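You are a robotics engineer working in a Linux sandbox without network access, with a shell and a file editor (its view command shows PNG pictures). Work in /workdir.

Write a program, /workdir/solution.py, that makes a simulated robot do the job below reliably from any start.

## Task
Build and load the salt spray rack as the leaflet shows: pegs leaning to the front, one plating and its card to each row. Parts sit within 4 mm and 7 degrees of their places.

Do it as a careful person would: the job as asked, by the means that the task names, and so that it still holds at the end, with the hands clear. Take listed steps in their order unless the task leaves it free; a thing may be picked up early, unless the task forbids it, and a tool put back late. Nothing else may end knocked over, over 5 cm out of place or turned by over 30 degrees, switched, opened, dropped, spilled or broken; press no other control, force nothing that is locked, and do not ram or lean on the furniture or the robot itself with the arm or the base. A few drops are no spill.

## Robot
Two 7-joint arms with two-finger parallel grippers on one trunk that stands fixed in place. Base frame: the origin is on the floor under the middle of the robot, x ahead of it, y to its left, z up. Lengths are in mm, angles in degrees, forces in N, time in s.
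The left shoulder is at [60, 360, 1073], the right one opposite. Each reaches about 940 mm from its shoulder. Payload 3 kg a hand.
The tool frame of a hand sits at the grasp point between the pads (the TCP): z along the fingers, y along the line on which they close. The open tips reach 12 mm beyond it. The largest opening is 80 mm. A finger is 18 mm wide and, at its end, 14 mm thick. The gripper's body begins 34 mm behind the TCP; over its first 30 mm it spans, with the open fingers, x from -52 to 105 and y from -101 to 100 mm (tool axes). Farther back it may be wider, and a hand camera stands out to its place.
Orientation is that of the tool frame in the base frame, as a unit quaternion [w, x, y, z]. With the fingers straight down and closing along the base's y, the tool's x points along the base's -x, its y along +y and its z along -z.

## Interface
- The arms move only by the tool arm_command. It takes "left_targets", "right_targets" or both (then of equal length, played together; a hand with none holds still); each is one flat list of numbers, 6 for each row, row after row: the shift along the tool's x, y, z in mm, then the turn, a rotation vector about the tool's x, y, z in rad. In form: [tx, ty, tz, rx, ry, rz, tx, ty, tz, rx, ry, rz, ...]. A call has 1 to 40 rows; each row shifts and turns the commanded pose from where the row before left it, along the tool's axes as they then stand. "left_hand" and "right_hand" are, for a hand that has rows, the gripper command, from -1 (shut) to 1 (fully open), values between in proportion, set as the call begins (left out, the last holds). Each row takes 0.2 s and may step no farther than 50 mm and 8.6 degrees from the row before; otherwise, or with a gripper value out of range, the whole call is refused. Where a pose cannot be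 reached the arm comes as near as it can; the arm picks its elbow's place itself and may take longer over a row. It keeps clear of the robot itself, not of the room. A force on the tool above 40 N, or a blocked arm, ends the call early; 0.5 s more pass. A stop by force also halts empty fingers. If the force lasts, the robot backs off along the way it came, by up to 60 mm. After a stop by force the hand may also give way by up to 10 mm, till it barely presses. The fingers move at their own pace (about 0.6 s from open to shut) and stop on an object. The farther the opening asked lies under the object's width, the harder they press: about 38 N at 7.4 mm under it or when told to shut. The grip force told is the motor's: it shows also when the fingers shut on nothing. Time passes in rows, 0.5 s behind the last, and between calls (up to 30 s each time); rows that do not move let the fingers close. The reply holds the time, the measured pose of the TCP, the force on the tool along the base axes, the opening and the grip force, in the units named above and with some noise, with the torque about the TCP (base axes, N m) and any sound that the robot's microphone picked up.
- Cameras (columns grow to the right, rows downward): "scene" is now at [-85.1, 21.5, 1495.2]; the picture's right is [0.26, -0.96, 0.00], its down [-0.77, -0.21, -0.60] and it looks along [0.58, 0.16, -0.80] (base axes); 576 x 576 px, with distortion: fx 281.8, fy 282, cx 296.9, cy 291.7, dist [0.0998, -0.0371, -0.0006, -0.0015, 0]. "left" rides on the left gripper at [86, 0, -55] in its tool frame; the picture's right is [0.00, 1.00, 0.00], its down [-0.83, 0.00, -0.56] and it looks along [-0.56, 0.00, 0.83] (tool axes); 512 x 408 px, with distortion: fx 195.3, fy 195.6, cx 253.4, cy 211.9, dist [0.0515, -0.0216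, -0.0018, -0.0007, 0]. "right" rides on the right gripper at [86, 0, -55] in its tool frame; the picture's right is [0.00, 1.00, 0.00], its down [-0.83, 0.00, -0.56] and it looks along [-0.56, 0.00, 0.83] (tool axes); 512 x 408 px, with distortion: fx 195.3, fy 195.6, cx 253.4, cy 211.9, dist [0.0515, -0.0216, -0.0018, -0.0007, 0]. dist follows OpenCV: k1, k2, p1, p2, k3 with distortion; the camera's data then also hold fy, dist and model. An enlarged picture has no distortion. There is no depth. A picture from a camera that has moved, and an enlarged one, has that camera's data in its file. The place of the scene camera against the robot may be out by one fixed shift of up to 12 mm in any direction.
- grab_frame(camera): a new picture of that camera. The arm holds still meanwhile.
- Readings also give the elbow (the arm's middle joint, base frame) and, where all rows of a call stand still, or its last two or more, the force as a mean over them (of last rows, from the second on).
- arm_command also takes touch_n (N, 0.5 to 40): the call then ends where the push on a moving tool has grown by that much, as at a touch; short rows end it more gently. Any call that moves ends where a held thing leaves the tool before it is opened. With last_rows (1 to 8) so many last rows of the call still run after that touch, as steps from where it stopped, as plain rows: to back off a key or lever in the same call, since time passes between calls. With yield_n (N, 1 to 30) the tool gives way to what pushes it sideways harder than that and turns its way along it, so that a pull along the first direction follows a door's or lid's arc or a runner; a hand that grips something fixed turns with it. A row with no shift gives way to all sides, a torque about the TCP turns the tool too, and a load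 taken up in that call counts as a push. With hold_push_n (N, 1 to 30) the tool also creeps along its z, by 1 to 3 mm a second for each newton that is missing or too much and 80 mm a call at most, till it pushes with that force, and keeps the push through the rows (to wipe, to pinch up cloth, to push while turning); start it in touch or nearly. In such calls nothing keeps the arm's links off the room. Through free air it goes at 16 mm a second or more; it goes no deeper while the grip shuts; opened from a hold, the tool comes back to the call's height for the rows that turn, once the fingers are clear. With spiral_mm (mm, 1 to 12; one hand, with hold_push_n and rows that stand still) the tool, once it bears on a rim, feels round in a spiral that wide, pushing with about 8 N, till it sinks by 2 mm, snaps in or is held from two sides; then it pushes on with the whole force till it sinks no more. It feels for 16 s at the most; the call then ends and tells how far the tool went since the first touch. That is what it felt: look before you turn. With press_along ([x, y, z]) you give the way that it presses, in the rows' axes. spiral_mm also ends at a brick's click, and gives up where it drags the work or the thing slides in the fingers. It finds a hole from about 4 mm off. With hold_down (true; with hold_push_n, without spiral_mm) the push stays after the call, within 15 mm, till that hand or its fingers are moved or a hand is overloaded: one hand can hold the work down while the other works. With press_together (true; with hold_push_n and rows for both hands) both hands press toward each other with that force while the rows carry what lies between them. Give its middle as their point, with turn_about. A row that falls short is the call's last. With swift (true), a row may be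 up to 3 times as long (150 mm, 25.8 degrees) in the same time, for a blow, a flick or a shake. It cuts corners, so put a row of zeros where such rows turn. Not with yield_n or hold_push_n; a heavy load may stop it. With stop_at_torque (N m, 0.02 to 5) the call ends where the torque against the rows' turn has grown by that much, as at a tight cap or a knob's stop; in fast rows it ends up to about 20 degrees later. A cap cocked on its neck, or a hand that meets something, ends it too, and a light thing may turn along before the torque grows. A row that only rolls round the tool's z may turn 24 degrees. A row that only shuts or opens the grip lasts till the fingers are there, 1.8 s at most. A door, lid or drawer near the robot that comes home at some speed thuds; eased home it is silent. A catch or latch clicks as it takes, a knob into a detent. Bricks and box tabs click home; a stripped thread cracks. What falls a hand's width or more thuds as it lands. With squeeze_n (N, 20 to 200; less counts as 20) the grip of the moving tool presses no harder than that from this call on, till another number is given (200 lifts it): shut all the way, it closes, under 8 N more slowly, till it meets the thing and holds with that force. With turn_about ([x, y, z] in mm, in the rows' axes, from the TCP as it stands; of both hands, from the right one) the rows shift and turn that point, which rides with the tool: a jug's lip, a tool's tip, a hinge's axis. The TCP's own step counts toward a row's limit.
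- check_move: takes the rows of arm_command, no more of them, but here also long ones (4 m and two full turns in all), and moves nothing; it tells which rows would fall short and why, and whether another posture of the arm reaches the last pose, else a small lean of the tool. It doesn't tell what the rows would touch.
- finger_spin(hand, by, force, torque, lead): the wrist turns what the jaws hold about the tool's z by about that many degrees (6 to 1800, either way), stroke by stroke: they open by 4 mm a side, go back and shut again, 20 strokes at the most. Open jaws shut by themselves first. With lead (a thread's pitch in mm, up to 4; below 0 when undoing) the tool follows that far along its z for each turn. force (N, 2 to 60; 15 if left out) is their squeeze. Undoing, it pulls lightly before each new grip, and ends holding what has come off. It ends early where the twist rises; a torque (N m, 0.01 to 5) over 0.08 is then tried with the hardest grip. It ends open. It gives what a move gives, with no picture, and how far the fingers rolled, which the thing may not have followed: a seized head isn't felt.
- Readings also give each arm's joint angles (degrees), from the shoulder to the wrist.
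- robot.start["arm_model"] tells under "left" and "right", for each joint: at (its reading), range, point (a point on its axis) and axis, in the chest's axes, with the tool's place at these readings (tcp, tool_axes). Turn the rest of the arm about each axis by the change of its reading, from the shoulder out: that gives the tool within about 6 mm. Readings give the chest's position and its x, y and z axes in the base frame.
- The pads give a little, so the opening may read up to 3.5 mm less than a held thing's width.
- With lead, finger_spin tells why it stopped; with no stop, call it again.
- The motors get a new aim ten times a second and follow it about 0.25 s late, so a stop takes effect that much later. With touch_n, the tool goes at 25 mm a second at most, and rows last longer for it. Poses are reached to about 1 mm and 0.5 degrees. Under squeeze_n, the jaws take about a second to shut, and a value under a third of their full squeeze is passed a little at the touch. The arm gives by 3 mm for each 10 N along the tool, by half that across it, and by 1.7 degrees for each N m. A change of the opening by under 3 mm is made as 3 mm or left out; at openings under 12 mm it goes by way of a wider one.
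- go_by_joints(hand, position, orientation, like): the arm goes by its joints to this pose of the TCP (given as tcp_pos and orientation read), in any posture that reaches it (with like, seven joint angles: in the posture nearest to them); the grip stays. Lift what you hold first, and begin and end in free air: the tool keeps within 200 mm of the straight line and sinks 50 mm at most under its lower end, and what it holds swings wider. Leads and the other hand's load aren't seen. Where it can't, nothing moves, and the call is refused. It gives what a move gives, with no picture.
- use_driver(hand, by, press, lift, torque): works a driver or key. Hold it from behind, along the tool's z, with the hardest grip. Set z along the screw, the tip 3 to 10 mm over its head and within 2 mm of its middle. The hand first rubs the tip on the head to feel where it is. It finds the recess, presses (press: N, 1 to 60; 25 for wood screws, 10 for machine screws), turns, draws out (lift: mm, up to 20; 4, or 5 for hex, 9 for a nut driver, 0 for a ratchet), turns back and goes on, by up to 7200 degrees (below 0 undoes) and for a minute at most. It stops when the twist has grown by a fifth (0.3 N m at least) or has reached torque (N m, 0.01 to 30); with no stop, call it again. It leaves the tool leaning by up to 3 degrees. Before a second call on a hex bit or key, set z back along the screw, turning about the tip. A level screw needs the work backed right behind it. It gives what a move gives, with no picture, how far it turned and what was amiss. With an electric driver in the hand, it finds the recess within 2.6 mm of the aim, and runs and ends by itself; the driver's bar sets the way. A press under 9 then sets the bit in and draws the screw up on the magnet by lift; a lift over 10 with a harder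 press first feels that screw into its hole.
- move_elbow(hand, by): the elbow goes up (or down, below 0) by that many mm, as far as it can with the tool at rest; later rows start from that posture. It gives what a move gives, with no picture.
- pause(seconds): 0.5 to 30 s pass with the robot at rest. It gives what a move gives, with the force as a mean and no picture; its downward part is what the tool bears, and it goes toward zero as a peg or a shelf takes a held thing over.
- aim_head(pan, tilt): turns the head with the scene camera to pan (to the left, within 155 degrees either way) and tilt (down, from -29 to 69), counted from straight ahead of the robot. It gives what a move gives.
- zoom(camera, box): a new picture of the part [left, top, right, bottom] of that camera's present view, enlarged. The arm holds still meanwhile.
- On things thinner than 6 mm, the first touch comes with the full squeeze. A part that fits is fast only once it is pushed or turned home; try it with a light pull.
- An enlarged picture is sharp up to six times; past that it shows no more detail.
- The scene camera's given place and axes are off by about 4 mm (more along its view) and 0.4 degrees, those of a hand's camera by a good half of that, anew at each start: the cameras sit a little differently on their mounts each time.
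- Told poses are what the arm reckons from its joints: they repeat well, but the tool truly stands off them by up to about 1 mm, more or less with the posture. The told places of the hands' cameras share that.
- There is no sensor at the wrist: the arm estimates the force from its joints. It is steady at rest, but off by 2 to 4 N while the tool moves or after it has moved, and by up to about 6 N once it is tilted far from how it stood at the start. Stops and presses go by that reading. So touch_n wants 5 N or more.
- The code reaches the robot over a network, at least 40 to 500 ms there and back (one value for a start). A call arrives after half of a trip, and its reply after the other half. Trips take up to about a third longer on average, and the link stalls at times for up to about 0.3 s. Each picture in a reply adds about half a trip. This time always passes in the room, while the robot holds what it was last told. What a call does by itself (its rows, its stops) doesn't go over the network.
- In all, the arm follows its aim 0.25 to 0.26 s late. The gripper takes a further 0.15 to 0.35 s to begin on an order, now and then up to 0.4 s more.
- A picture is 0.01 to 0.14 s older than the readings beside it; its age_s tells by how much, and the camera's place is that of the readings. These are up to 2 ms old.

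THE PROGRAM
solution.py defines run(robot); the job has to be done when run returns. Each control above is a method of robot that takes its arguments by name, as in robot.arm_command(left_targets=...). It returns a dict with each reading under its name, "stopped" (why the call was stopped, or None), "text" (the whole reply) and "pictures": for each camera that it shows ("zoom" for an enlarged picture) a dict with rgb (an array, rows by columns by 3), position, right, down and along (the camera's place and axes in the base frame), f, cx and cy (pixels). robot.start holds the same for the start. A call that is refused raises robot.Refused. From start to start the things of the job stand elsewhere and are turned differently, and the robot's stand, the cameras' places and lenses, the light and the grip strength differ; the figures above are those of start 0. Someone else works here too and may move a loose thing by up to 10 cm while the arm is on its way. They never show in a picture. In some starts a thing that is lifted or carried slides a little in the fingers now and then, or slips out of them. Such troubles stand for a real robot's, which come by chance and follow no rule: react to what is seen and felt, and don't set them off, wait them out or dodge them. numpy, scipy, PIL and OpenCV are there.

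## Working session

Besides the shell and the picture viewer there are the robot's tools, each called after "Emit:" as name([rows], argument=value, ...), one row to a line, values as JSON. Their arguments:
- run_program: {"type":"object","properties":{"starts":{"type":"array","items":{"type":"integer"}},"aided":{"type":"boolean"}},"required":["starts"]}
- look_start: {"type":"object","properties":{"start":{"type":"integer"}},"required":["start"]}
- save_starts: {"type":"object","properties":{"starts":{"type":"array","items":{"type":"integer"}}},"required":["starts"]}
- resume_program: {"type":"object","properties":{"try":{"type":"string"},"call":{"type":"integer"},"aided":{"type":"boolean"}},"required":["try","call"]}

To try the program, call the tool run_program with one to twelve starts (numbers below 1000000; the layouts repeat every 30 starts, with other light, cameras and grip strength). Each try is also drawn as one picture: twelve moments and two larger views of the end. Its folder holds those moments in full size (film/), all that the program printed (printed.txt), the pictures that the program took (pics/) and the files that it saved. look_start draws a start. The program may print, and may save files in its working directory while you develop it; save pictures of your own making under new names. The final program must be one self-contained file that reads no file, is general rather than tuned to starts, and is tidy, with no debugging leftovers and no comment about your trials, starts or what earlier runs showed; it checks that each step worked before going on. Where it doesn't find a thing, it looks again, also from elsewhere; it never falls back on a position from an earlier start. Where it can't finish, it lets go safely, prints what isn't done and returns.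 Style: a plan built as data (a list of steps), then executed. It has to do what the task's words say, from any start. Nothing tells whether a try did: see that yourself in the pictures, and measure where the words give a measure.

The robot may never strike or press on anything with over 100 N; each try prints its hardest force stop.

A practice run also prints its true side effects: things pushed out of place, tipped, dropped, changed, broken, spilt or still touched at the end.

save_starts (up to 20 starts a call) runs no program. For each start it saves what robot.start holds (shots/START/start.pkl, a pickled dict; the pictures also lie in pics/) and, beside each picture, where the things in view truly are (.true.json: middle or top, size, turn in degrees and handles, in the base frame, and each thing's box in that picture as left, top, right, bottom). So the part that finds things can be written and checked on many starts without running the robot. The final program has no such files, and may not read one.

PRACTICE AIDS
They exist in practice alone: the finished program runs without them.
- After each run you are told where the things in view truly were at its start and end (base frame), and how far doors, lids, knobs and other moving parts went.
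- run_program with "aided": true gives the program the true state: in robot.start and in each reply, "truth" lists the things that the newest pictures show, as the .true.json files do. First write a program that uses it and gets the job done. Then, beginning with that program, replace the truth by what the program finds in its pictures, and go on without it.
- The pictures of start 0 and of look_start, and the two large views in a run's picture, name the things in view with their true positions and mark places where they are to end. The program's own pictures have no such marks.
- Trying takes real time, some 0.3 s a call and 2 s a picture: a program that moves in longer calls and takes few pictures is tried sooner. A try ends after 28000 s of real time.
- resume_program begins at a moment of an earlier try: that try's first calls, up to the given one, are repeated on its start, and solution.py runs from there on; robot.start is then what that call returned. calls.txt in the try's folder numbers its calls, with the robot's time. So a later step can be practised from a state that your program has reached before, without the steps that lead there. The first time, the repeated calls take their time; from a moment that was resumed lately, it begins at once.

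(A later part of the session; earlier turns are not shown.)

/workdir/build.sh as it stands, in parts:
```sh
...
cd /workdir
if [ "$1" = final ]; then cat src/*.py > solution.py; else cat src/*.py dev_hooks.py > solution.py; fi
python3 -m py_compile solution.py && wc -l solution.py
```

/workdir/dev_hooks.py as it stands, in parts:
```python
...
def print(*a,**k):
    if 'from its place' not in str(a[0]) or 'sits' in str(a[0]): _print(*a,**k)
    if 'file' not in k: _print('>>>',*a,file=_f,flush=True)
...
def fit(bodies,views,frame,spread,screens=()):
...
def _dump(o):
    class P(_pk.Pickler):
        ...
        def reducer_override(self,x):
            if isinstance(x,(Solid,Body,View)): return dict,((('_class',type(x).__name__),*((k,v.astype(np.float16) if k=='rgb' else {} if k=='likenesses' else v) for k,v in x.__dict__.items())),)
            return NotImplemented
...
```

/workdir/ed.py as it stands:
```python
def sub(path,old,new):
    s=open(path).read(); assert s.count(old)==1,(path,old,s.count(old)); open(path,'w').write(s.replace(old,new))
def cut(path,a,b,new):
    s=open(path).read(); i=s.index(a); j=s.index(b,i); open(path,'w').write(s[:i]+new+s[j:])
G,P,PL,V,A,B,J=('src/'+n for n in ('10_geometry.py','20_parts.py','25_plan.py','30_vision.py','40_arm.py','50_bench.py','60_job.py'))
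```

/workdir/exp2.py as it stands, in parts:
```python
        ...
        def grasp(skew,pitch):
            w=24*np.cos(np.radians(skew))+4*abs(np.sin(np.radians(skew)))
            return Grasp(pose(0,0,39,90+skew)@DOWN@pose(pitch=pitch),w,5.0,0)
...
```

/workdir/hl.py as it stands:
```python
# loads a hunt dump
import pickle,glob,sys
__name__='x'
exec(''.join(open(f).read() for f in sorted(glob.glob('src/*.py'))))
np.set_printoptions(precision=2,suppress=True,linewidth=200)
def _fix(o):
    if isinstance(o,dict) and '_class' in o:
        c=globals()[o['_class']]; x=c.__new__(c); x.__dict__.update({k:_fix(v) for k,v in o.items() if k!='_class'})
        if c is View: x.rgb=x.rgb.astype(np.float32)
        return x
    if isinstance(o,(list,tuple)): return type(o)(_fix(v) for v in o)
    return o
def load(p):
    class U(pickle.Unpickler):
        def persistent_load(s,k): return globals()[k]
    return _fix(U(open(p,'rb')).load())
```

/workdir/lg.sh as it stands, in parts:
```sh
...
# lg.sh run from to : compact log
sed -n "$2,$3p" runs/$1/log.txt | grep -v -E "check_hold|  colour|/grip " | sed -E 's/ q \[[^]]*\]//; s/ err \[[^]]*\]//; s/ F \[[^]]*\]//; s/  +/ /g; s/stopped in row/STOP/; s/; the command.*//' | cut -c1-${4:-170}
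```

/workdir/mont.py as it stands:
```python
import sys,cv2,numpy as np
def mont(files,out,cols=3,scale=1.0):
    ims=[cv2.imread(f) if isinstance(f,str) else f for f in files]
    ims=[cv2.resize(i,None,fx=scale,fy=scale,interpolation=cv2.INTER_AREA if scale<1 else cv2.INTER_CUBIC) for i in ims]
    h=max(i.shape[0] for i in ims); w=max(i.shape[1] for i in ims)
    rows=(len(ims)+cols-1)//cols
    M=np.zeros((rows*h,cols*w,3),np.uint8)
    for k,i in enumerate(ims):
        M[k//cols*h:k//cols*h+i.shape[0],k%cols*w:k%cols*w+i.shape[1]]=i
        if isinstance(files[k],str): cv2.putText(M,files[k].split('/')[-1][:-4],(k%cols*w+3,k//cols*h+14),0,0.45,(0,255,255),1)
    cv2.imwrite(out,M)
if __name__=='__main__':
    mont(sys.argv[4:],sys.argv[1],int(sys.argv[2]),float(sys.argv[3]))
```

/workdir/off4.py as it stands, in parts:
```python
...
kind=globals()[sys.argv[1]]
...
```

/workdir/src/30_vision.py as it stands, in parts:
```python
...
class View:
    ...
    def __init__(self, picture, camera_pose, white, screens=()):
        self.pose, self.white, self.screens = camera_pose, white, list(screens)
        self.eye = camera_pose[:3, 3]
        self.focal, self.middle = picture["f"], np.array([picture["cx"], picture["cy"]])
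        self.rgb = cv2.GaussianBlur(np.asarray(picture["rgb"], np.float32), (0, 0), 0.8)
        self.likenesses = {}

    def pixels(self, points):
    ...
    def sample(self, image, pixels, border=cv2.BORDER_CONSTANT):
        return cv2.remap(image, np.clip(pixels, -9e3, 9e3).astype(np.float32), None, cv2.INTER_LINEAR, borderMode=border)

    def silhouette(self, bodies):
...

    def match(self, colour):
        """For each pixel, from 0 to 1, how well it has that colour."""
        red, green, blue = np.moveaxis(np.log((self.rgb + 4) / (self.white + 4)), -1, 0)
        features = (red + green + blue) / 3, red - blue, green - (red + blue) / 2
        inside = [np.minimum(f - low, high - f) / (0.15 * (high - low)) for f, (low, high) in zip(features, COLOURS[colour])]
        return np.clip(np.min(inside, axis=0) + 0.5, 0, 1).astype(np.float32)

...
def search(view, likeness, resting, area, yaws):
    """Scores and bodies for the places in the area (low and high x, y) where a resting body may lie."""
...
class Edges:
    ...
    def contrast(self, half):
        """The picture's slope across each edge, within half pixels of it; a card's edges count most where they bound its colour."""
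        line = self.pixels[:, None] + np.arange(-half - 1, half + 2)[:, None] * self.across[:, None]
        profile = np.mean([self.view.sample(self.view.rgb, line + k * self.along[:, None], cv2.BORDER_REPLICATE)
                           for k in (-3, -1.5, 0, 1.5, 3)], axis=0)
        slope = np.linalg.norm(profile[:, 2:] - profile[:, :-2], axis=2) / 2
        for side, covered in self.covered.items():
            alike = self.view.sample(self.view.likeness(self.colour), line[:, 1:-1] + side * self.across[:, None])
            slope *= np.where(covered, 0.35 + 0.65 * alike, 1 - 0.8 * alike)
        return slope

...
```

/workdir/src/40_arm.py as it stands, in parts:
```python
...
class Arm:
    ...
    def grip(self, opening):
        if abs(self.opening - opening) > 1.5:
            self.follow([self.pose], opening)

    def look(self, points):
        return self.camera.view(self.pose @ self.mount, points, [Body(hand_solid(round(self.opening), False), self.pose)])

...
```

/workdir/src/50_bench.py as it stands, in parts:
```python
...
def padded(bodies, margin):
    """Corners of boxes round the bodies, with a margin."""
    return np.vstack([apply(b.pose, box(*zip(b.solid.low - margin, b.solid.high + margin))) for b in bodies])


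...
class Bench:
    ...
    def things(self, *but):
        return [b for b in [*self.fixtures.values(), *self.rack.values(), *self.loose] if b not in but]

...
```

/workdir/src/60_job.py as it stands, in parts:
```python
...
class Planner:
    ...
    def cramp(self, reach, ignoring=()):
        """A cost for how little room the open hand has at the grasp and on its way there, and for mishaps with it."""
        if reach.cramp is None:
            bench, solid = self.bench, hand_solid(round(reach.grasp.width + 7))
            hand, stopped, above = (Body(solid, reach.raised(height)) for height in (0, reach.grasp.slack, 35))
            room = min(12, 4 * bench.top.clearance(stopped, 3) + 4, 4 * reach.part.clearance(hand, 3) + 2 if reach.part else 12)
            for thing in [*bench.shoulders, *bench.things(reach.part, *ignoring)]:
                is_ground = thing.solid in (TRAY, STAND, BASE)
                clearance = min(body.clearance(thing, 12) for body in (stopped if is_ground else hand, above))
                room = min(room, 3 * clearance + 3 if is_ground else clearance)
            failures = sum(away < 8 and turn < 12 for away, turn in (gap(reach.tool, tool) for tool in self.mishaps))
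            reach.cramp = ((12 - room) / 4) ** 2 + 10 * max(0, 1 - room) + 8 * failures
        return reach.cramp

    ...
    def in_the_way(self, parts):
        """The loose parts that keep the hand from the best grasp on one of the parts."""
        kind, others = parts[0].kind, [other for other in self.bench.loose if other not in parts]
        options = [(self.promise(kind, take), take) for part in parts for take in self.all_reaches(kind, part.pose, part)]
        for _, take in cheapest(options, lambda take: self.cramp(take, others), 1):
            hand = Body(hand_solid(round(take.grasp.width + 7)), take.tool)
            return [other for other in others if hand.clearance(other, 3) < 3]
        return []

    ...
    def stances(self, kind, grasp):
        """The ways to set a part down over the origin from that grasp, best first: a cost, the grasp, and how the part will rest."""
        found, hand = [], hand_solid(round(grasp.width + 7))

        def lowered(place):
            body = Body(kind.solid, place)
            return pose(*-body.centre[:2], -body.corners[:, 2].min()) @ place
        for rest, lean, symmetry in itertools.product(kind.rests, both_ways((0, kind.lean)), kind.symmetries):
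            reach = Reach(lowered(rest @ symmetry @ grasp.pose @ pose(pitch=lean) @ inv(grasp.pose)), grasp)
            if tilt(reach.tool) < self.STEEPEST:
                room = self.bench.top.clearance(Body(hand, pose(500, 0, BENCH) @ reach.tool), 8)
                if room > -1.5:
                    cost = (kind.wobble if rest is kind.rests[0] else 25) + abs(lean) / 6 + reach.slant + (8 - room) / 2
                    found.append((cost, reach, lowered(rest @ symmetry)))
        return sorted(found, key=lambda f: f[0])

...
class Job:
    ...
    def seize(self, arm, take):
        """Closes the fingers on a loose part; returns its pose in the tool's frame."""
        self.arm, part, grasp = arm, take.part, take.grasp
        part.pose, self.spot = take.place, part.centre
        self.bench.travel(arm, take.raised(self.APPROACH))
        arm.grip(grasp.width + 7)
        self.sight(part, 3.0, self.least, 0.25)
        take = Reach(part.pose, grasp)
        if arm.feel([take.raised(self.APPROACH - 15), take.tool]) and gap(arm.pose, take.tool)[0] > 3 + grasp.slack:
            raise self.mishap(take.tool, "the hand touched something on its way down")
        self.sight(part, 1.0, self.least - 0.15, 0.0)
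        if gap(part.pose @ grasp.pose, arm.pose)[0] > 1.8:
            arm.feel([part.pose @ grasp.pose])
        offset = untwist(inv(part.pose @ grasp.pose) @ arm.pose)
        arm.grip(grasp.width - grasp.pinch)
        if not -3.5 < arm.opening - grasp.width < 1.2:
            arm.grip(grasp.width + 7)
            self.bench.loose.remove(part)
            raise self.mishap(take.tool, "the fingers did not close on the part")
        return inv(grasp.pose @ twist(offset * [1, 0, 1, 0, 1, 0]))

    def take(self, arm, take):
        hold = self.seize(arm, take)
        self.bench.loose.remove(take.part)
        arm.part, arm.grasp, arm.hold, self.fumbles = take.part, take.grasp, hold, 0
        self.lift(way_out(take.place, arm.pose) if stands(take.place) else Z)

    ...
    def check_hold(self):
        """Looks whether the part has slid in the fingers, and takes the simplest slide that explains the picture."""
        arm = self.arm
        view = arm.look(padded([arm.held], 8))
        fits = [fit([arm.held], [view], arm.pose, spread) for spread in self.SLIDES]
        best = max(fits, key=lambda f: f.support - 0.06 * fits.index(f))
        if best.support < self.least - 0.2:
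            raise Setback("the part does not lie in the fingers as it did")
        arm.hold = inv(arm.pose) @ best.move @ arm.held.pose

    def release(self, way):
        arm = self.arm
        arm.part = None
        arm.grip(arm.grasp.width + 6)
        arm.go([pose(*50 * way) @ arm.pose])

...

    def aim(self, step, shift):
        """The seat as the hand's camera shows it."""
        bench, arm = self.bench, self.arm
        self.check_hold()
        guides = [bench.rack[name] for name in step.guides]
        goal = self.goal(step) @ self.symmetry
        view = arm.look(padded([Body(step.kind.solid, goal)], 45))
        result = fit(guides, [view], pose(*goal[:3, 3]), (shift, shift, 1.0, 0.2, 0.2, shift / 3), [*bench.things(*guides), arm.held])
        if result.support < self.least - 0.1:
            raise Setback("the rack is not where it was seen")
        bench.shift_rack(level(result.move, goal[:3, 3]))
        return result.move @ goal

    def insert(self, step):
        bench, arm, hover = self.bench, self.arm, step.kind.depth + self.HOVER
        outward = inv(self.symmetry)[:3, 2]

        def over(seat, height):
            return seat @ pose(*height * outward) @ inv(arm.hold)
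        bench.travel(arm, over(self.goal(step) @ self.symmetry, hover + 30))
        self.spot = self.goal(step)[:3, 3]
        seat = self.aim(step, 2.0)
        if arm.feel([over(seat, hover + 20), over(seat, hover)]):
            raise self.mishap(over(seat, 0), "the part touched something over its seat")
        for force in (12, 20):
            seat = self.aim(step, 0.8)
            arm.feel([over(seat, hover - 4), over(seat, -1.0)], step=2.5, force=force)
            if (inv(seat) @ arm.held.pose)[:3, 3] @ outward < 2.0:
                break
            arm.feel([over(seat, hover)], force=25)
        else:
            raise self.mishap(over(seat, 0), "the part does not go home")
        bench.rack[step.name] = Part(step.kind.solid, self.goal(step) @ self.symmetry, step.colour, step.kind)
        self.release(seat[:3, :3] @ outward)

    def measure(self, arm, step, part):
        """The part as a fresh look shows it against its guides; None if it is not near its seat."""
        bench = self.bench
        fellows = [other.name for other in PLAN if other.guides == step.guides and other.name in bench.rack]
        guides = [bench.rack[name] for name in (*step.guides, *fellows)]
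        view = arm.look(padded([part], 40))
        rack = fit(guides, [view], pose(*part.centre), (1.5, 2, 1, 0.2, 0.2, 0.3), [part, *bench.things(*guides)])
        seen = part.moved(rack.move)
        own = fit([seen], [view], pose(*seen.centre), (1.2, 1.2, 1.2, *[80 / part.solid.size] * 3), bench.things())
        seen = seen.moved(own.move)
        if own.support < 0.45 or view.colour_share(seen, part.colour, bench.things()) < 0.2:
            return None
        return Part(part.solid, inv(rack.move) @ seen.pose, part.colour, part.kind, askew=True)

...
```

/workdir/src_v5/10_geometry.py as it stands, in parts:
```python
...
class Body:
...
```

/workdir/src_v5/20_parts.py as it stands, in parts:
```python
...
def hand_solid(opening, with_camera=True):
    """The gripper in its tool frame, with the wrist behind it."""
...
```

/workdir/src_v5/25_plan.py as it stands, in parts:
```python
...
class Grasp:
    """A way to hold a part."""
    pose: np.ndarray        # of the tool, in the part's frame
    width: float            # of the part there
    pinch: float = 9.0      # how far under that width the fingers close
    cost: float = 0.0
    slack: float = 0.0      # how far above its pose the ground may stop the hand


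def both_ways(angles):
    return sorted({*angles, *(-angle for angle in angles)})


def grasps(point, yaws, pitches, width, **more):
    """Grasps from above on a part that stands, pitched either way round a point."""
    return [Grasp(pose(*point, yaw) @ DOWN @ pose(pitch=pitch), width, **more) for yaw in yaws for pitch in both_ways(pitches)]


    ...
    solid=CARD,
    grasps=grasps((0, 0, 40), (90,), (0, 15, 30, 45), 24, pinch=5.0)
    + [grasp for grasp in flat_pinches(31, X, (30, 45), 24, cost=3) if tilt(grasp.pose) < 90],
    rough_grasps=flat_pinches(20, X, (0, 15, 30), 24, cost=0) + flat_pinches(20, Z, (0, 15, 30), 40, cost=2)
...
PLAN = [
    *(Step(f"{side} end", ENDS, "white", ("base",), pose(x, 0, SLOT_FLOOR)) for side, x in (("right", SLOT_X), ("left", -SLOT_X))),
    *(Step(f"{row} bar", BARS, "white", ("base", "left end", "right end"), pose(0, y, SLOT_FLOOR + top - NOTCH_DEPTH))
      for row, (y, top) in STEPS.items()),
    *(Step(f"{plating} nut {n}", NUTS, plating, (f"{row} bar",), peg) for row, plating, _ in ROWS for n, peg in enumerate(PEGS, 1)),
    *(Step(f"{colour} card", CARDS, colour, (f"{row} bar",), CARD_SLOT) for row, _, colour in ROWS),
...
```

View /tmp/m.png

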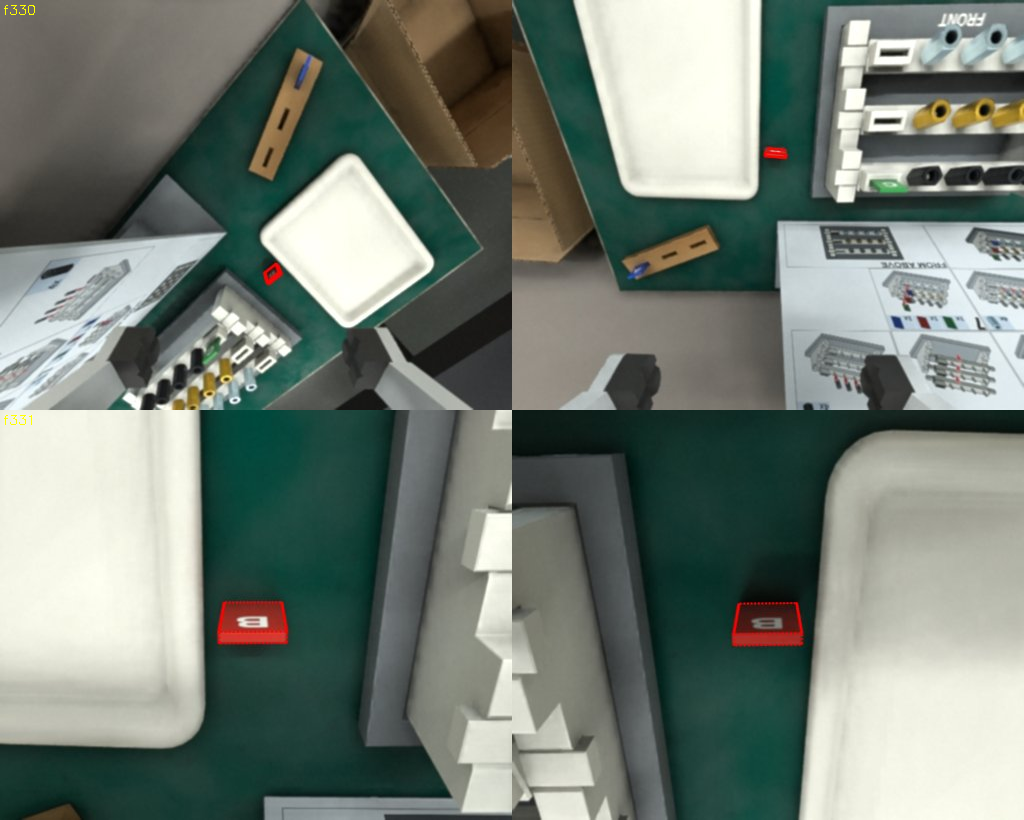

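```bash
cd /workdir && cat > slips.py <<'EOF'
import sys,re,glob
for d in sorted(glob.glob(f'runs/{sys.argv[1]}_start*')):
    L=open(d+'/log.txt').read().split('\n')
    for i,l in enumerate(L):
        if 'slipped out' in l or 'practice drop' in l:
            p=next(x for x in L[i-1::-1] if re.match(r'\d+s ',x)); m=re.search(r'(\S+) \d+ (\[[^]]*\])',p)
            h=[x for x in L[i:i+40] if 'hunt#' in x or '>>>' in x][1:]
            k=next((n for n,x in enumerate(h) if '>>>' in x),len(h)); hs=[x for x in h[:k]]
            first=next((n for n,x in enumerate(hs) if "['" in x),None)
            print(d[9:],l[4:].split(':')[0],m[1],re.sub(r'\.\d','',m[2]),'->',first,re.sub(r' +',' ',re.search(r"\['.*'\]",hs[first])[0]) if first is not None else '')
EOF
python3 slips.py 029; for k in "left end: the part does not go" "gold nut 3: the part does not go"; do n=$(grep -n "$k" runs/029_start43/log.txt | cut -d: -f1); sed -n "$((n-30)),$((n+22))p" runs/029_start43/log.txt | grep -E "check_hold|aim|insert/feel|>>>" | sed -E 's/ q \[[^]]*\]//; s/  +/ /g; s/stopped in row/STOP/; s/the force on the tool changed.*//' | cut -c1-150; echo; done
```

```text
start44 black nut 1 take/lift/go [619 -65 814] -> 0 ['0.77[623.5 -69.8 767.9 35. -0. 0. ]']
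start44 silver nut 2 take/lift/go [521 -71 814] -> 0 ['0.91[ 514.7 -67.5 767.8 -154.1 -0. 0.1]']
start44 silver nut 2 take/lift/go [513 -68 814] -> 0 ['0.84[519.5 -72.4 767.9 -93.5 -0.1 0. ]']
start45 gold nut 4 insert/travel/go [481   1 846] -> 0 ['0.83[480.8 -59.2 766.6 31.3 0.1 0. ]']
start49 back bar take/lift/go [525 538 819] -> 0 ['0.86[601.5 534.7 768.3 177.9 0.2 0.1]']
start50 gold nut 3 take/lift/go [ 585 -172  815] -> 0 ['0.75[ 580.8 -166.5 769.4 -147.9 0. -0.1]']
start51 front bar insert/travel/go [568 509 906] -> 0 ['0.91[564.3 528.5 765.8 -6.4 0.1 -0.1]']
start52 silver nut 1 take/lift/go [381 -88 815] -> 0 ['0.78[392. -83.3 767.4 137.4 0. -0. ]']
start53 left end insert/travel/go [471 186.  864] -> 0 ['0.82A[444.7 184. 810.5 -84.4 0. -0. ]']
start54 black nut 2 take/lift/go [ 484.  -129  815] -> 0 ['0.76[ 479. -128.2 766.7 -147.9 0.1 -0. ]']
start54 gold nut 4 take/lift/go [ 482.  -178  816. ] -> 0 ['0.91[ 486.4 -179.2 768.7 89.9 -0. 0.1]']
start54 silver nut 3 insert/travel/go [515 -20 860] -> 0 ['0.97[460.3 -72. 761.8 80. -0. 90. ]']
start54 red card insert/travel/go [539  66.  935] -> 1 ['0.88A[568.1 -21.5 771.7 -94.8 3.1 1.2]']
 fit#21 check_hold end [ 0. -0.1 0. 0.1 0. -0.1] sup 0.94 f 184
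 fit#22 check_hold end [-0. -0.1 0. 0.1 0.1 -0.1] sup 0.94 f 184
 fit#23 check_hold end [-0. -0.2 0. 0.1 0.1 -0.1] sup 0.92 f 184
 fit#24 check_hold end [-0.1 -0.1 0.1 0.1 0.1 -0.1] sup 0.93 f 184
 fit#25 check_hold end [-0. -0.2 0. 0.1 0.1 -0. ] sup 0.93 f 184
 fit#26 aim base [-0.6 -3.9 0.8 -0. -0.1 -0.2] sup 0.85 f 184
102s l see_through/insert/feel 7 [582.8 360.5 851.2] err [ 0.2 0.6 0.2 0.4 -0. -0.2] w 17.9 31.9 F [-1.6, -0.7, -0.1] 
 fit#27 check_hold end [ 0. -0. -0. -0. 0. 0.] sup 0.93 f 184
 fit#28 check_hold end [-0. -0. -0. -0. 0. 0.] sup 0.93 f 184
 fit#29 check_hold end [-0. -0.1 -0. -0. 0. 0. ] sup 0.93 f 184
 fit#30 check_hold end [-0. -0. -0. -0. 0. 0.] sup 0.93 f 184
 fit#31 check_hold end [-0. -0.1 -0. 0. 0. 0. ] sup 0.93 f 184
 fit#32 aim base [-0.4 0.2 0.8 -0. -0. 0.2] sup 0.75 f 184
105s l see_through/insert/feel 9 [583.5 360.3 843.6] err [ 2.6 0.2 -13.1 -0.1 -0. -0.1] w 17.9 32.6 F [-1.1, 0.0, 1.4] STOP 7 (left hand): 
106s l see_through/insert/feel 2 [581.4 359.8 850.7] err [ 1. -0.5 0.9 -0.1 -0. -0.1] w 17.9 32.4 F [-0.9, -0.2, -2.4] 
 fit#33 check_hold end [ 0. -0. -0. -0. 0. 0.] sup 0.95 f 184
 fit#34 check_hold end [ 0. -0. -0. -0. 0.1 0. ] sup 0.95 f 184
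 fit#35 check_hold end [ 0. -0. -0. 0. 0.1 0.1] sup 0.95 f 184
 fit#36 check_hold end [ 0. -0. -0. -0. 0. 0.] sup 0.93 f 184
 fit#37 check_hold end [ 0. -0. -0. 0.1 0. 0.1] sup 0.93 f 184
 fit#38 aim base [ 0.1 0.3 0.7 -0.1 -0. -0. ] sup 0.74 f 184
108s l see_through/insert/feel 9 [584. 360.3 843.5] err [ 2.2 -0. -13.1 -0.2 0. -0.1] w 17.9 32.7 F [-3.2, -0.7, 1.5] STOP 8 (left hand): 
110s l see_through/insert/feel 2 [581.8 360.8 850.7] err [ 0.8 0.2 0.8 0.3 -0.1 0.1] w 17.9 31.6 F [-1.0, -0.8, -2.0] 
>>> left end: the part does not go home
 fit#40 check_hold end [ 0. -0. -0. -0. 0. 0.] sup 0.94 f 184
 fit#41 check_hold end [-0. -0. -0. -0. 0.1 0. ] sup 0.94 f 184
 fit#42 check_hold end [-0. -0. -0. 0.1 0.1 0.1] sup 0.94 f 184
 fit#43 check_hold end [-0. -0. 0. -0. 0.1 0. ] sup 0.94 f 184
 fit#44 check_hold end [-0. -0. 0. 0.1 0.1 0.1] sup 0.94 f 184
 fit#45 aim base [-0.8 0.1 0.5 -0. -0.1 0.2] sup 0.84 f 184
124s l see_through/insert/feel 6 [583.3 364. 851.5] err [-0.3 0.2 -0.5 -0.1 0. -0.2] w 17.9 32.6 F [-0.6, -0.2, 1.4] 
 fit#46 check_hold end [ 0. 0. -0. 0. 0. 0.] sup 0.92 f 184
 fit#47 check_hold end [ 0. 0. -0. 0. 0. 0.] sup 0.92 f 184
 fit#48 check_hold end [ 0. 0. -0. 0.1 0. 0. ] sup 0.92 f 184
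 fit#49 check_hold end [ 0. 0. -0. 0. 0. 0.] sup 0.92 f 184
 fit#50 check_hold end [ 0. 0. -0. 0.1 0. 0. ] sup 0.92 f 184
 fit#51 aim base [-0. -0.1 0.8 -0. -0. 0.1] sup 0.88 f 184
126s l see_through/insert/feel 9 [583. 364. 831.5] err [ 0.2 0.2 -1.2 0.2 -0.1 0.1] w 17.9 32.5 F [-0.9, -1.0, 0.7] 

 fit#200 check_hold nut [ 0.1 0. 0.1 0. 0. -0. ] sup 0.94 f 689
 fit#201 check_hold nut [-0. 0. 0.3 0. 0. -0. ] sup 0.94 f 689
 fit#202 check_hold nut [-0. 0.1 0.3 0.2 -0. -0.4] sup 0.94 f 689
 fit#203 check_hold nut [-0.3 0. 0.4 0. 0.2 -0. ] sup 0.94 f 689
 fit#204 check_hold nut [-0.3 0.1 0.4 0.3 0.3 -0.6] sup 0.96 f 689
 fit#205 aim bar [ 0.7 3. 1.3 -0. 0.1 0.1] sup 0.89 f 348
354s l see_through/insert/feel 7 [525.5 269.2 879.1] err [-0.3 -0.4 -0.1 0.1 -0.1 0. ] w 16.5 37.8 F [0.2, -1.5, 1.2] 
 fit#206 check_hold nut [ 0. 0. 0. 0. -0. -0.] sup 0.89 f 690
 fit#207 check_hold nut [-0. 0. 0.1 0. -0.1 -0. ] sup 0.89 f 690
 fit#208 check_hold nut [-0. 0.1 0.1 0.2 -0.1 -0.4] sup 0.89 f 690
 fit#209 check_hold nut [-0.4 0. 0.3 0. 0.3 -0. ] sup 0.89 f 690
 fit#210 check_hold nut [-0.5 0.1 0.4 0.4 0.5 -0.5] sup 0.89 f 690
 fit#211 aim bar [-0.1 0.3 0.9 0. 0.1 0. ] sup 0.71 f 228
356s l see_through/insert/feel 12 [528.7 269.6 870.8] err [ 0.2 0.8 -20.5 -0.1 0.2 0.2] w 16.5 37.8 F [-1.2, -1.1, 3.0] STOP 7 (left hand): 
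357s l see_through/insert/feel 2 [525.2 269.8 878.1] err [ 0. -0.7 0.5 -0.1 0.2 0.3] w 16.5 38.0 F [0.0, -1.1, 0.0] 
 fit#212 check_hold nut [-0. 0. 0. 0. -0. -0.] sup 0.94 f 690
 fit#213 check_hold nut [-0. 0. 0.1 0. -0.1 -0. ] sup 0.94 f 690
 fit#214 check_hold nut [-0. 0.1 0.1 0.2 -0.1 -0.4] sup 0.92 f 690
 fit#215 check_hold nut [-0.5 0. 0.3 0. 0.6 -0. ] sup 0.94 f 690
 fit#216 check_hold nut [-0.6 0.1 0.4 0.4 0.7 -0.5] sup 0.91 f 690
 fit#217 aim bar [ 0.1 0.2 1. 0.1 0. -0.2] sup 0.72 f 225
360s l see_through/insert/feel 12 [528.4 269.2 870.8] err [ -0.5 0.5 -20.5 0.2 -0.4 -0.2] w 16.5 38.2 F [-1.6, -0.5, 1.1] STOP 8 (left hand): 
361s l see_through/insert/feel 2 [525.9 269.9 878.5] err [-0.1 -0. 0.4 0. 0.3 0.1] w 16.5 37.6 F [0.5, -1.4, -0.7] 
>>> gold nut 3: the part does not go home
 fit#219 check_hold nut [ 0. -0. 0. 0. 0. -0.] sup 0.91 f 691
 fit#220 check_hold nut [-0. 0. 0.1 0. -0. -0. ] sup 0.90 f 691
 fit#221 check_hold nut [-0. 0.1 0.1 0.2 -0. -0.4] sup 0.89 f 691
 fit#222 check_hold nut [-0.2 0. 0.2 0. 0.2 -0. ] sup 0.91 f 691
 fit#223 check_hold nut [-0.3 0.1 0.3 0.2 0.2 -0.5] sup 0.90 f 691
 fit#224 aim bar [ 0.3 0.8 1.3 -0. 0.1 0.1] sup 0.95 f 343
370s l see_through/insert/feel 7 [525.5 265.9 880.4] err [ 0.4 0.3 -1.1 -0.4 0. 0.3] w 16.5 37.9 F [-0.2, -1.3, 1.3] 
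 fit#225 check_hold nut [-0. 0. 0. 0. 0. -0.] sup 0.82 f 691
 fit#226 check_hold nut [-0. 0. 0. 0. 0. -0.] sup 0.82 f 691
 fit#227 check_hold nut [-0. 0.1 0. 0.2 -0. -0.2] sup 0.82 f 691
 fit#228 check_hold nut [-0.5 0. 0.3 0. 0.6 -0. ] sup 0.84 f 691
 fit#229 check_hold nut [-0.7 0.1 0.4 0.3 0.8 -0.2] sup 0.84 f 691
 fit#230 aim bar [ 0.1 0.3 1.5 0. 0.1 -0. ] sup 0.76 f 235
374s l see_through/insert/feel 13 [532.6 264.7 851.5] err [-0.3 -0.3 -0.1 0.2 0.1 -0.3] w 16.5 37.6 F [-1.2, -0.8, 0.8] STOP 13 (left hand): 
```

```bash
cd /workdir && python3 mont.py /tmp/m.png 2 1.5 runs/029_start43/f026.jpg runs/029_start43/f045.jpg runs/029_start43/f205.jpg runs/029_start43/f224.jpg; grep -h -E " aim " runs/029_start*/log.txt | sed -E 's/.*aim (\w+) \[ *([^]]*)\] sup ([0-9.]+).*/\1 \2 \3/' | awk '{d=sqrt($2*$2+$3*$3); n[$1]++; if(d>2.3) print}END{for(k in n) print k,n[k]}' | tr '\n' ';'
```

```text
base -0.6 -3.9  0.8 -0.  -0.1 -0.2 0.85;bar 0.7  3.   1.3 -0.   0.1  0.1 0.89;base -2.1 -1.2  1.1 -0.1 -0.   0.5 0.85;bar 0.3 -3.   0.6  0.  -0.  -0.3 0.90;bar -1.1 -2.1  0.6  0.1  0.  -0.  0.87;bar -0.7  3.6 -0.5  0.   0.   0.  0.89;bar -0.2 -2.4  0.3  0.1  0.   0.  0.91;base 124;bar 365;
```

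View /tmp/m.png

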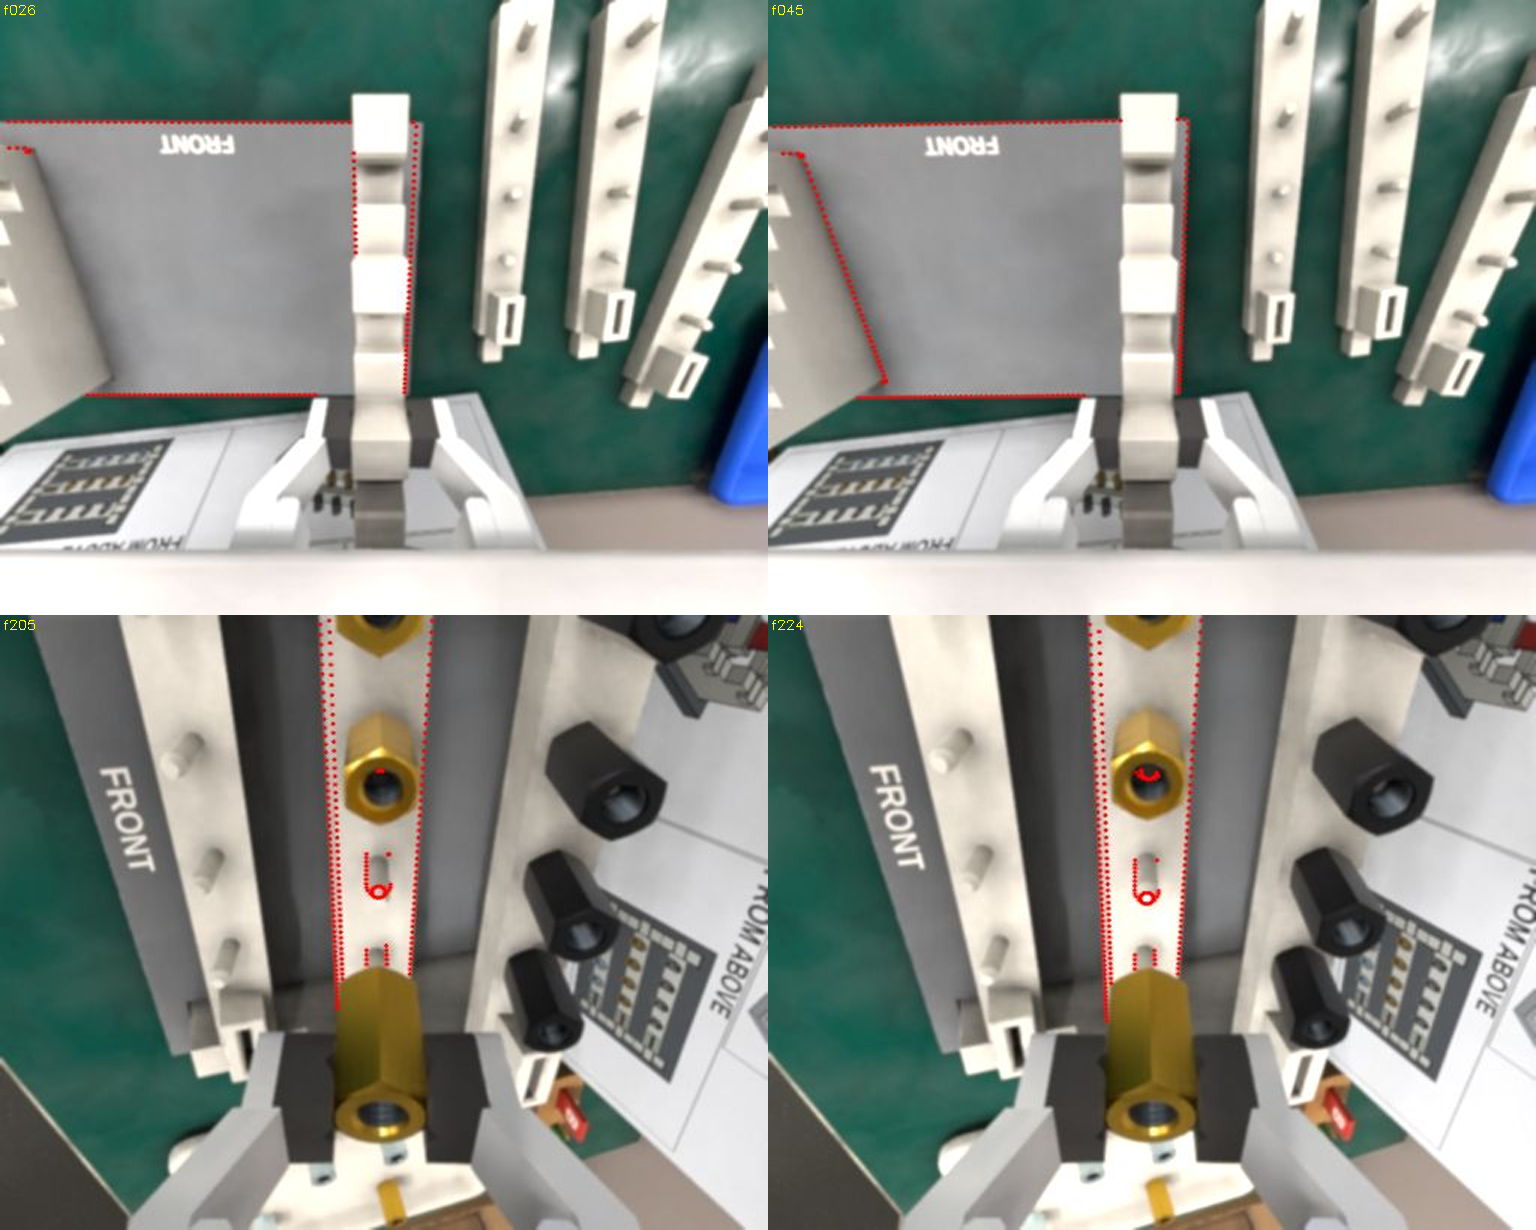

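```bash
cd /workdir && n=$(grep -n -m1 "red card: the part does not lie" runs/029_start52/log.txt | cut -d: -f1); sed -n "$((n-20)),$((n+75))p" runs/029_start52/log.txt | grep -v -E "costs|colour|raise_el" | sed -E 's/ q \[[^]]*\]//; s/ err \[[^]]*\]//; s/ F \[[^]]*\]//; s/  +/ /g; s/stopped in row/STOP/; s/the force on the tool changed.*//' | cut -c1-150 | awk '/check_hold/{printf "%s:%s ",$1,$(NF-2); next}1'
```

```text
 fit#298 sight card [-5.8 -0.1 -0.3 -0. -0. 2.5] sup 1.00 f 808
705s r take/seize/feel 15 [ 603.9 -135.6 794.8] w 30.4 0.1 
 fit#299 sight card [-0.1 0.6 0.4 -0. 0. 0. ] sup 1.00 f 716
707s r take/seize/grip 1 [ 603.9 -135.7 794.8] w 23.4 25.1 
709s r take/lift/go 4 [ 569.4 -134.9 830.1] w 23.4 24.3 
717s r insert/travel/go 30 [440. 60.9 919. ] w 23.4 25.0 
fit#300:0.92 fit#301:0.96 fit#302:1.00 fit#303:1.00 fit#304:1.00  fit#305 aim bar [ 0.4 0.7 -0.1 -0. 0. -0.1] sup 1.00 f 221
720s r see_through/insert/feel 7 [440.2 62.1 889.3] w 23.4 24.4 
fit#306:0.29 fit#307:0.30 fit#308:0.42 fit#309:0.34 fit#310:0.48 >>> red card: the part does not lie in the fingers as it did
724s r see_through/recover/feel 3 [440.4 61.6 929.2] w 23.4 24.9 
728s r overlook/travel/go 6 [ 465.8 140.5 1097.5] w 23.4 24.9 
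 fit#311 find_rack base [ 0.4 0.2 -0.2 0. -0.1 0.5] sup 0.82 f 270
732s r insert/travel/go 6 [440.8 61.7 918.3] w 23.4 25.1 
fit#312:0.83 fit#313:0.91 fit#314:1.00 fit#315:0.99 fit#316:0.92  fit#317 aim bar [ 0.3 0.4 0.3 0. -0. -0. ] sup 0.87 f 218
736s r see_through/insert/feel 7 [441.3 62.4 889.6] w 23.4 25.0 
fit#318:0.29 fit#319:0.45 fit#320:0.48 fit#321:0.29 fit#322:0.36 >>> red card: the part does not lie in the fingers as it did
739s r see_through/recover/feel 3 [440.9 62.1 930.3] w 23.4 24.7 
746s r overlook/travel/go 26 [ 408.6 138.1 1076.1] w 23.4 24.7 
 fit#323 find_rack base [ 1. 0.8 0.1 0. -0.1 -0.3] sup 0.82 f 343
754s r insert/travel/go 26 [441.7 60. 919.9] w 23.4 25.3 
fit#324:1.00 fit#325:0.96 fit#326:0.96 fit#327:0.96 fit#328:0.98  fit#329 aim bar [-0.4 1. 0.3 0. 0. -0. ] sup 0.72 f 228
757s r see_through/insert/feel 7 [440.4 61.9 888.8] w 23.4 25.2 
fit#330:0.29 fit#331:0.43 fit#332:0.43 fit#333:0.31 fit#334:0.48 >>> red card: the part does not lie in the fingers as it did
761s r see_through/recover/feel 3 [440.4 61.9 929. ] w 23.4 25.3 
fit#335:1.00 fit#336:1.00 fit#337:1.00 fit#338:1.00 fit#339:1.00  to_bench [ 430.5 -108. 793. 0.1 28.2 179.9] tilt 28 w 24.0 cramp 0.0 9.5s
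770s r set_down/travel/go 9 [ 429.9 -108.1 828.5] w 23.4 24.6 
774s r recover/set_down/feel 16 [ 430.6 -107.8 793.1] w 23.4 25.2 STOP 14 (right hand): 
775s r set_down/release/grip 1 [ 430. -107.9 792.8] w 30.4 0.1 
777s r set_down/release/go 3 [ 430. -107.9 842.7] w 30.4 0.0 
780s r overlook/travel/go 5 [ 405.6 -106.4 916.4] w 30.4 0.0 
781s r hand_view/overlook/grip 1 [ 405.2 -106.5 915.3] w 80.0 0.0 
789s r overlook/travel/go 26 [ 438.8 -109.3 897.1] w 80.0 0.1 
 hunt#340 card red ['0.86A[ 431.9 -108. 774.3 90.1 -0.1 2. ]'] 2.2s
 to_seat right [ 432.6 -108. 794.3 -179.9 -2. 179.9] tilt 2 w 24.0 cramp 0.0 -> [ 440.5 62. 869. 175.8 0. -180. ] tilt 0 w 24.0 cramp 5.2 1.7s
794s r seize/travel/go 3 [ 435.6 -108. 859.6] w 80.0 0.1 
796s r take/seize/grip 1 [ 435.5 -108. 859.6] w 31.0 0.0 
 fit#341 sight card [ 0.3 0.1 -1.1 -0. -0.4 -0.1] sup 0.88 f 980
800s r take/seize/feel 15 [ 432.8 -108.2 793.4] w 31.0 0.1 
 fit#342 sight card [ 0.1 -0.1 -0.1 -0. 0.3 0. ] sup 1.00 f 816
802s r take/seize/grip 1 [ 432.6 -108.1 793.4] w 23.2 24.5 
804s r take/lift/go 2 [ 433.9 -108.7 828.5] w 23.2 24.5 
807s r insert/travel/go 8 [440. 62. 920.5] w 23.2 24.4 
fit#343:0.96 fit#344:0.98 fit#345:0.98 fit#346:0.96 fit#347:0.99  fit#348 aim bar [ 0.2 -0.9 -0.3 0.1 -0. 0.5] sup 0.91 f 310
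811s r see_through/insert/feel 8 [440.6 61.3 889.7] w 23.2 24.6 
fit#349:0.89 fit#350:0.89 fit#351:0.90 fit#352:0.89 
```

```bash
cd /workdir && python3 mont.py /tmp/m.png 3 1.0 runs/029_start52/f300.jpg runs/029_start52/f306.jpg runs/029_start52/f310.jpg; grep -h -A0 "check_hold card" runs/029_start*/log.txt | awk '{print $(NF-2)}' | paste - - - - - | awk '{m=0;for(i=1;i<=5;i++)if($i>m)m=$i; printf "%.2f/%.2f ",$1,m}'
```

```text
0.80/0.93 awk: cmd. line:1: (FILENAME=- FNR=6) fatal: attempt to access field -1
```

View /tmp/m.png

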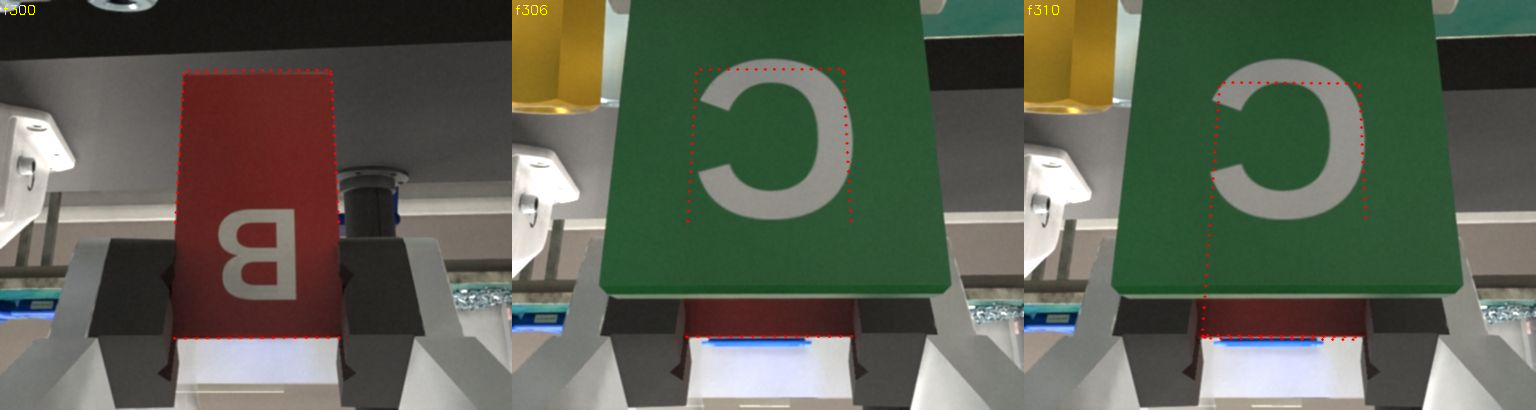

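```bash
cd /workdir && python3 - <<'EOF'
exec(open('ed.py').read())
sub(J,'''        fits = [fit([arm.held], [view], arm.pose, spread) for spread in self.SLIDES]''','''        fits = [fit([arm.held], [view], arm.pose, spread, self.bench.things()) for spread in self.SLIDES]''')
sub(J,'''    def aim(self, step, shift):
        """The seat as the hand's camera shows it."""
        bench, arm = self.bench, self.arm
        self.check_hold()
        guides = [bench.rack[name] for name in step.guides]
        goal = self.goal(step) @ self.symmetry
        view = arm.look(padded([Body(step.kind.solid, goal)], 45))
''','''    def guides(self, step):
        return [self.bench.rack[name] for name in step.guides]

    def landmarks(self, step):
        """The step's guides, and what has been put on them already."""
        rack = self.bench.rack
        return self.guides(step) + [rack[other.name] for other in PLAN if other.guides == step.guides and other.name in rack]

    def aim(self, step, guides, shift):
        """The seat as the hand's camera shows it."""
        bench, arm = self.bench, self.arm
        self.check_hold()
        goal = self.goal(step) @ self.symmetry
        view = arm.look(padded([Body(step.kind.solid, goal)], 45))
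        view.disregard(arm.held)
''')
sub(J,'seat = self.aim(step, 2.0)','seat = self.aim(step, self.landmarks(step), 2.0)')
sub(J,'seat = self.aim(step, 0.8)','seat = self.aim(step, self.guides(step), 0.8)')
sub(J,'''        bench = self.bench
        fellows = [other.name for other in PLAN if other.guides == step.guides and other.name in bench.rack]
        guides = [bench.rack[name] for name in (*step.guides, *fellows)]
''','''        bench, guides = self.bench, self.landmarks(step)
''')
sub(V,'''    def match(self, colour):''','''    def disregard(self, body):
        """Keeps the outline of a body in front from passing for an edge of something behind it."""
        self.heed = 1 - ndimage.binary_dilation(self.silhouette([body]), iterations=2).astype(np.float32)

    def match(self, colour):''')
sub(V,'''        self.likenesses = {}
''','''        self.likenesses, self.heed = {}, np.ones(self.rgb.shape[:2], np.float32)
''')
sub(V,'''axis=2) / 2
''','''axis=2) / 2 * self.view.sample(self.view.heed, line[:, 1:-1])
''')
sub(PL,'''    slack: float = 0.0      # how far above its pose the ground may stop the hand
''','''    slack: float = 0.0      # how far above its pose the ground may stop the hand

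    @property
    def gape(self):
        """The opening with which the hand comes and leaves."""
        return round(max(self.width + 7, 14))
''')
sub(PL,'''    grasps=grasps((0, 0, 40), (90,), (0, 15, 30, 45), 24, pinch=5.0)
''','''    grasps=grasps((0, 0, 40), (90,), (0, 15, 30, 45), 24, pinch=5.0) + grasps((0, 0, 38), (0,), (0, 15, 30, 45), 4, pinch=4.0, cost=12)
''')
s=open(J).read()
for a,b in (('hand_solid(round(reach.grasp.width + 7))','hand_solid(reach.grasp.gape)'),('hand_solid(round(take.grasp.width + 7))','hand_solid(take.grasp.gape)'),('hand_solid(round(grasp.width + 7))','hand_solid(grasp.gape)'),('arm.grip(grasp.width + 7)','arm.grip(grasp.gape)'),('arm.grip(arm.grasp.width + 6)','arm.grip(arm.grasp.gape - 1)')):
    assert a in s,a; s=s.replace(a,b)
open(J,'w').write(s)
s=open('hl.py').read().replace("if c is View: x.rgb=x.rgb.astype(np.float32)","if c is View: x.rgb=x.rgb.astype(np.float32); x.heed=np.ones(x.rgb.shape[:2],np.float32)"); open('hl.py','w').write(s)
s=open('dev_hooks.py').read().replace("{} if k=='likenesses' else v","{} if k in('likenesses','heed') else v"); open('dev_hooks.py','w').write(s)
EOF
grep -n "width + " src/*.py; cat off4.py | tail -32; cat mkres.py
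```

```text
src/25_plan.py:21:        return round(max(self.width + 7, 14))
        body=Body(kind.solid,pose(yaw=yaw)@rest); xy=p.centre[:2]+g.normal(size=2)*25-[25*(kind is CARDS),0]
        body=body.moved(pose(*xy-body.centre[:2])); body=body.moved(pose(z=b.ground_under(*xy)[1]-body.corners[:,2].min()))
        if b.area[0][0]+5<xy[0]<b.area[0][1]-5 and all(body.moved(pose(z=.7)).clearance(t,1)>.3 for t in b.things()): break
    else: out.append('--'); continue
    p=Part(kind.solid,body.pose,p.colour,kind); b.loose.append(p); txt='[%.0f,%.0f'%(p.centre[0]-b.area[0][0],p.centre[2]-750)+']'
    for hop in range(5):
        ch=j.planner.to_seat([p],j.goal(step))
        if ch: txt+=f' seat{last[0]:.0f}'; break
        ch=j.planner.to_take([p],kind.grasps+kind.rough_grasps); tag=''
        if not ch:
            txt+=f' no{last[0]:.0f}'
            for o in j.planner.in_the_way([p]): ch=ch or j.planner.to_take([o],o.kind.grasps+o.kind.rough_grasps); tag='N'
        if not ch:
            txt+=' FAIL'
            if WHY:
                P=j.planner; best=_c([(P.promise(kind,t),t) for t in P.all_reaches(kind,p.pose,p)],P.cramp,2)
                for c_,t in best:
                    h=Body(hand_solid(round(t.grasp.width+7)),t.tool)
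                    txt+=f'\n    {c_:.0f} w{t.grasp.width} tilt {tilt(t.tool):.0f} '+str(sorted((round(float(h.clearance(o,12)),1),N.get(id(o.solid),'wall')) for o in b.things())[:3])
                txt+=' rel tray '+str(apply(inv(b.fixtures['tray'].pose),p.centre).round())+' rel stand '+str(apply(inv(b.fixtures['stand'].pose),p.centre).round())+'\n'
            break
        a,tk=ch; txt+=f' {tag}{a.side[0]}{last[0]:.0f}'; q=tk.part; b.loose.remove(q); q.pose=tk.place
        x,y,z,w=Rotation.from_matrix(tk.tool[:3,:3]).as_quat(); a.reading=dict(a.reading)|{a.side+'_tcp_pos':tk.tool[:3,3],a.side+'_orientation':[w,x,y,z]}
        a.part,a.grasp,a.hold=q,tk.grasp,inv(tk.grasp.pose)
        try: put=j.planner.to_bench(a)
        except Setback: txt+=f' NOPLACE{last[0]:.0f}'; break
        txt+=f'>{last[0]:.0f}'; a.part=None; P=put.place
        up=np.argmax(abs(P[2,:3])); ax=P[:3,up]*np.sign(P[2,up]); R=Rotation.align_vectors([(0,0,1)],[ax])[0].as_rotvec(); c0=Body(q.solid,P).centre
        q.pose=pose(*c0)@twist(np.r_[0,0,0,R])@pose(*-c0)@P; q.pose=pose(z=b.ground_under(*c0[:2])[1]-q.corners[:,2].min())@q.pose; b.loose.append(q)
    else: txt+=' LOOP'
    out.append(txt)
  print(s,' | '.join(out),'%.0fs'%(time.time()-t0),flush=True)
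# prints a preamble that gives a resumed run the cameras' data of a start
import sys,pickle,numpy as np
s=pickle.load(open(f'shots/{sys.argv[1]}/start.pkl','rb'))
P={c:{k:(np.asarray(v).tolist() if k not in('model',) else v) for k,v in p.items() if k in('position','right','down','along','f','cx','cy','dist')}|{'shape':p['rgb'].shape} for c,p in s['pictures'].items()}
R={k:np.asarray(s[k]).tolist() for k in s if k.endswith(('tcp_pos','orientation','width'))}
print(f'''
_P={P!r}
for p in _P.values(): p['rgb']=np.zeros(p['shape'],np.uint8)
class _Start:
    def __init__(s,robot): s.start={R!r}|dict(pictures=_P); s._r=robot
    def __getattr__(s,k): return getattr(s._r,k)
''')
```

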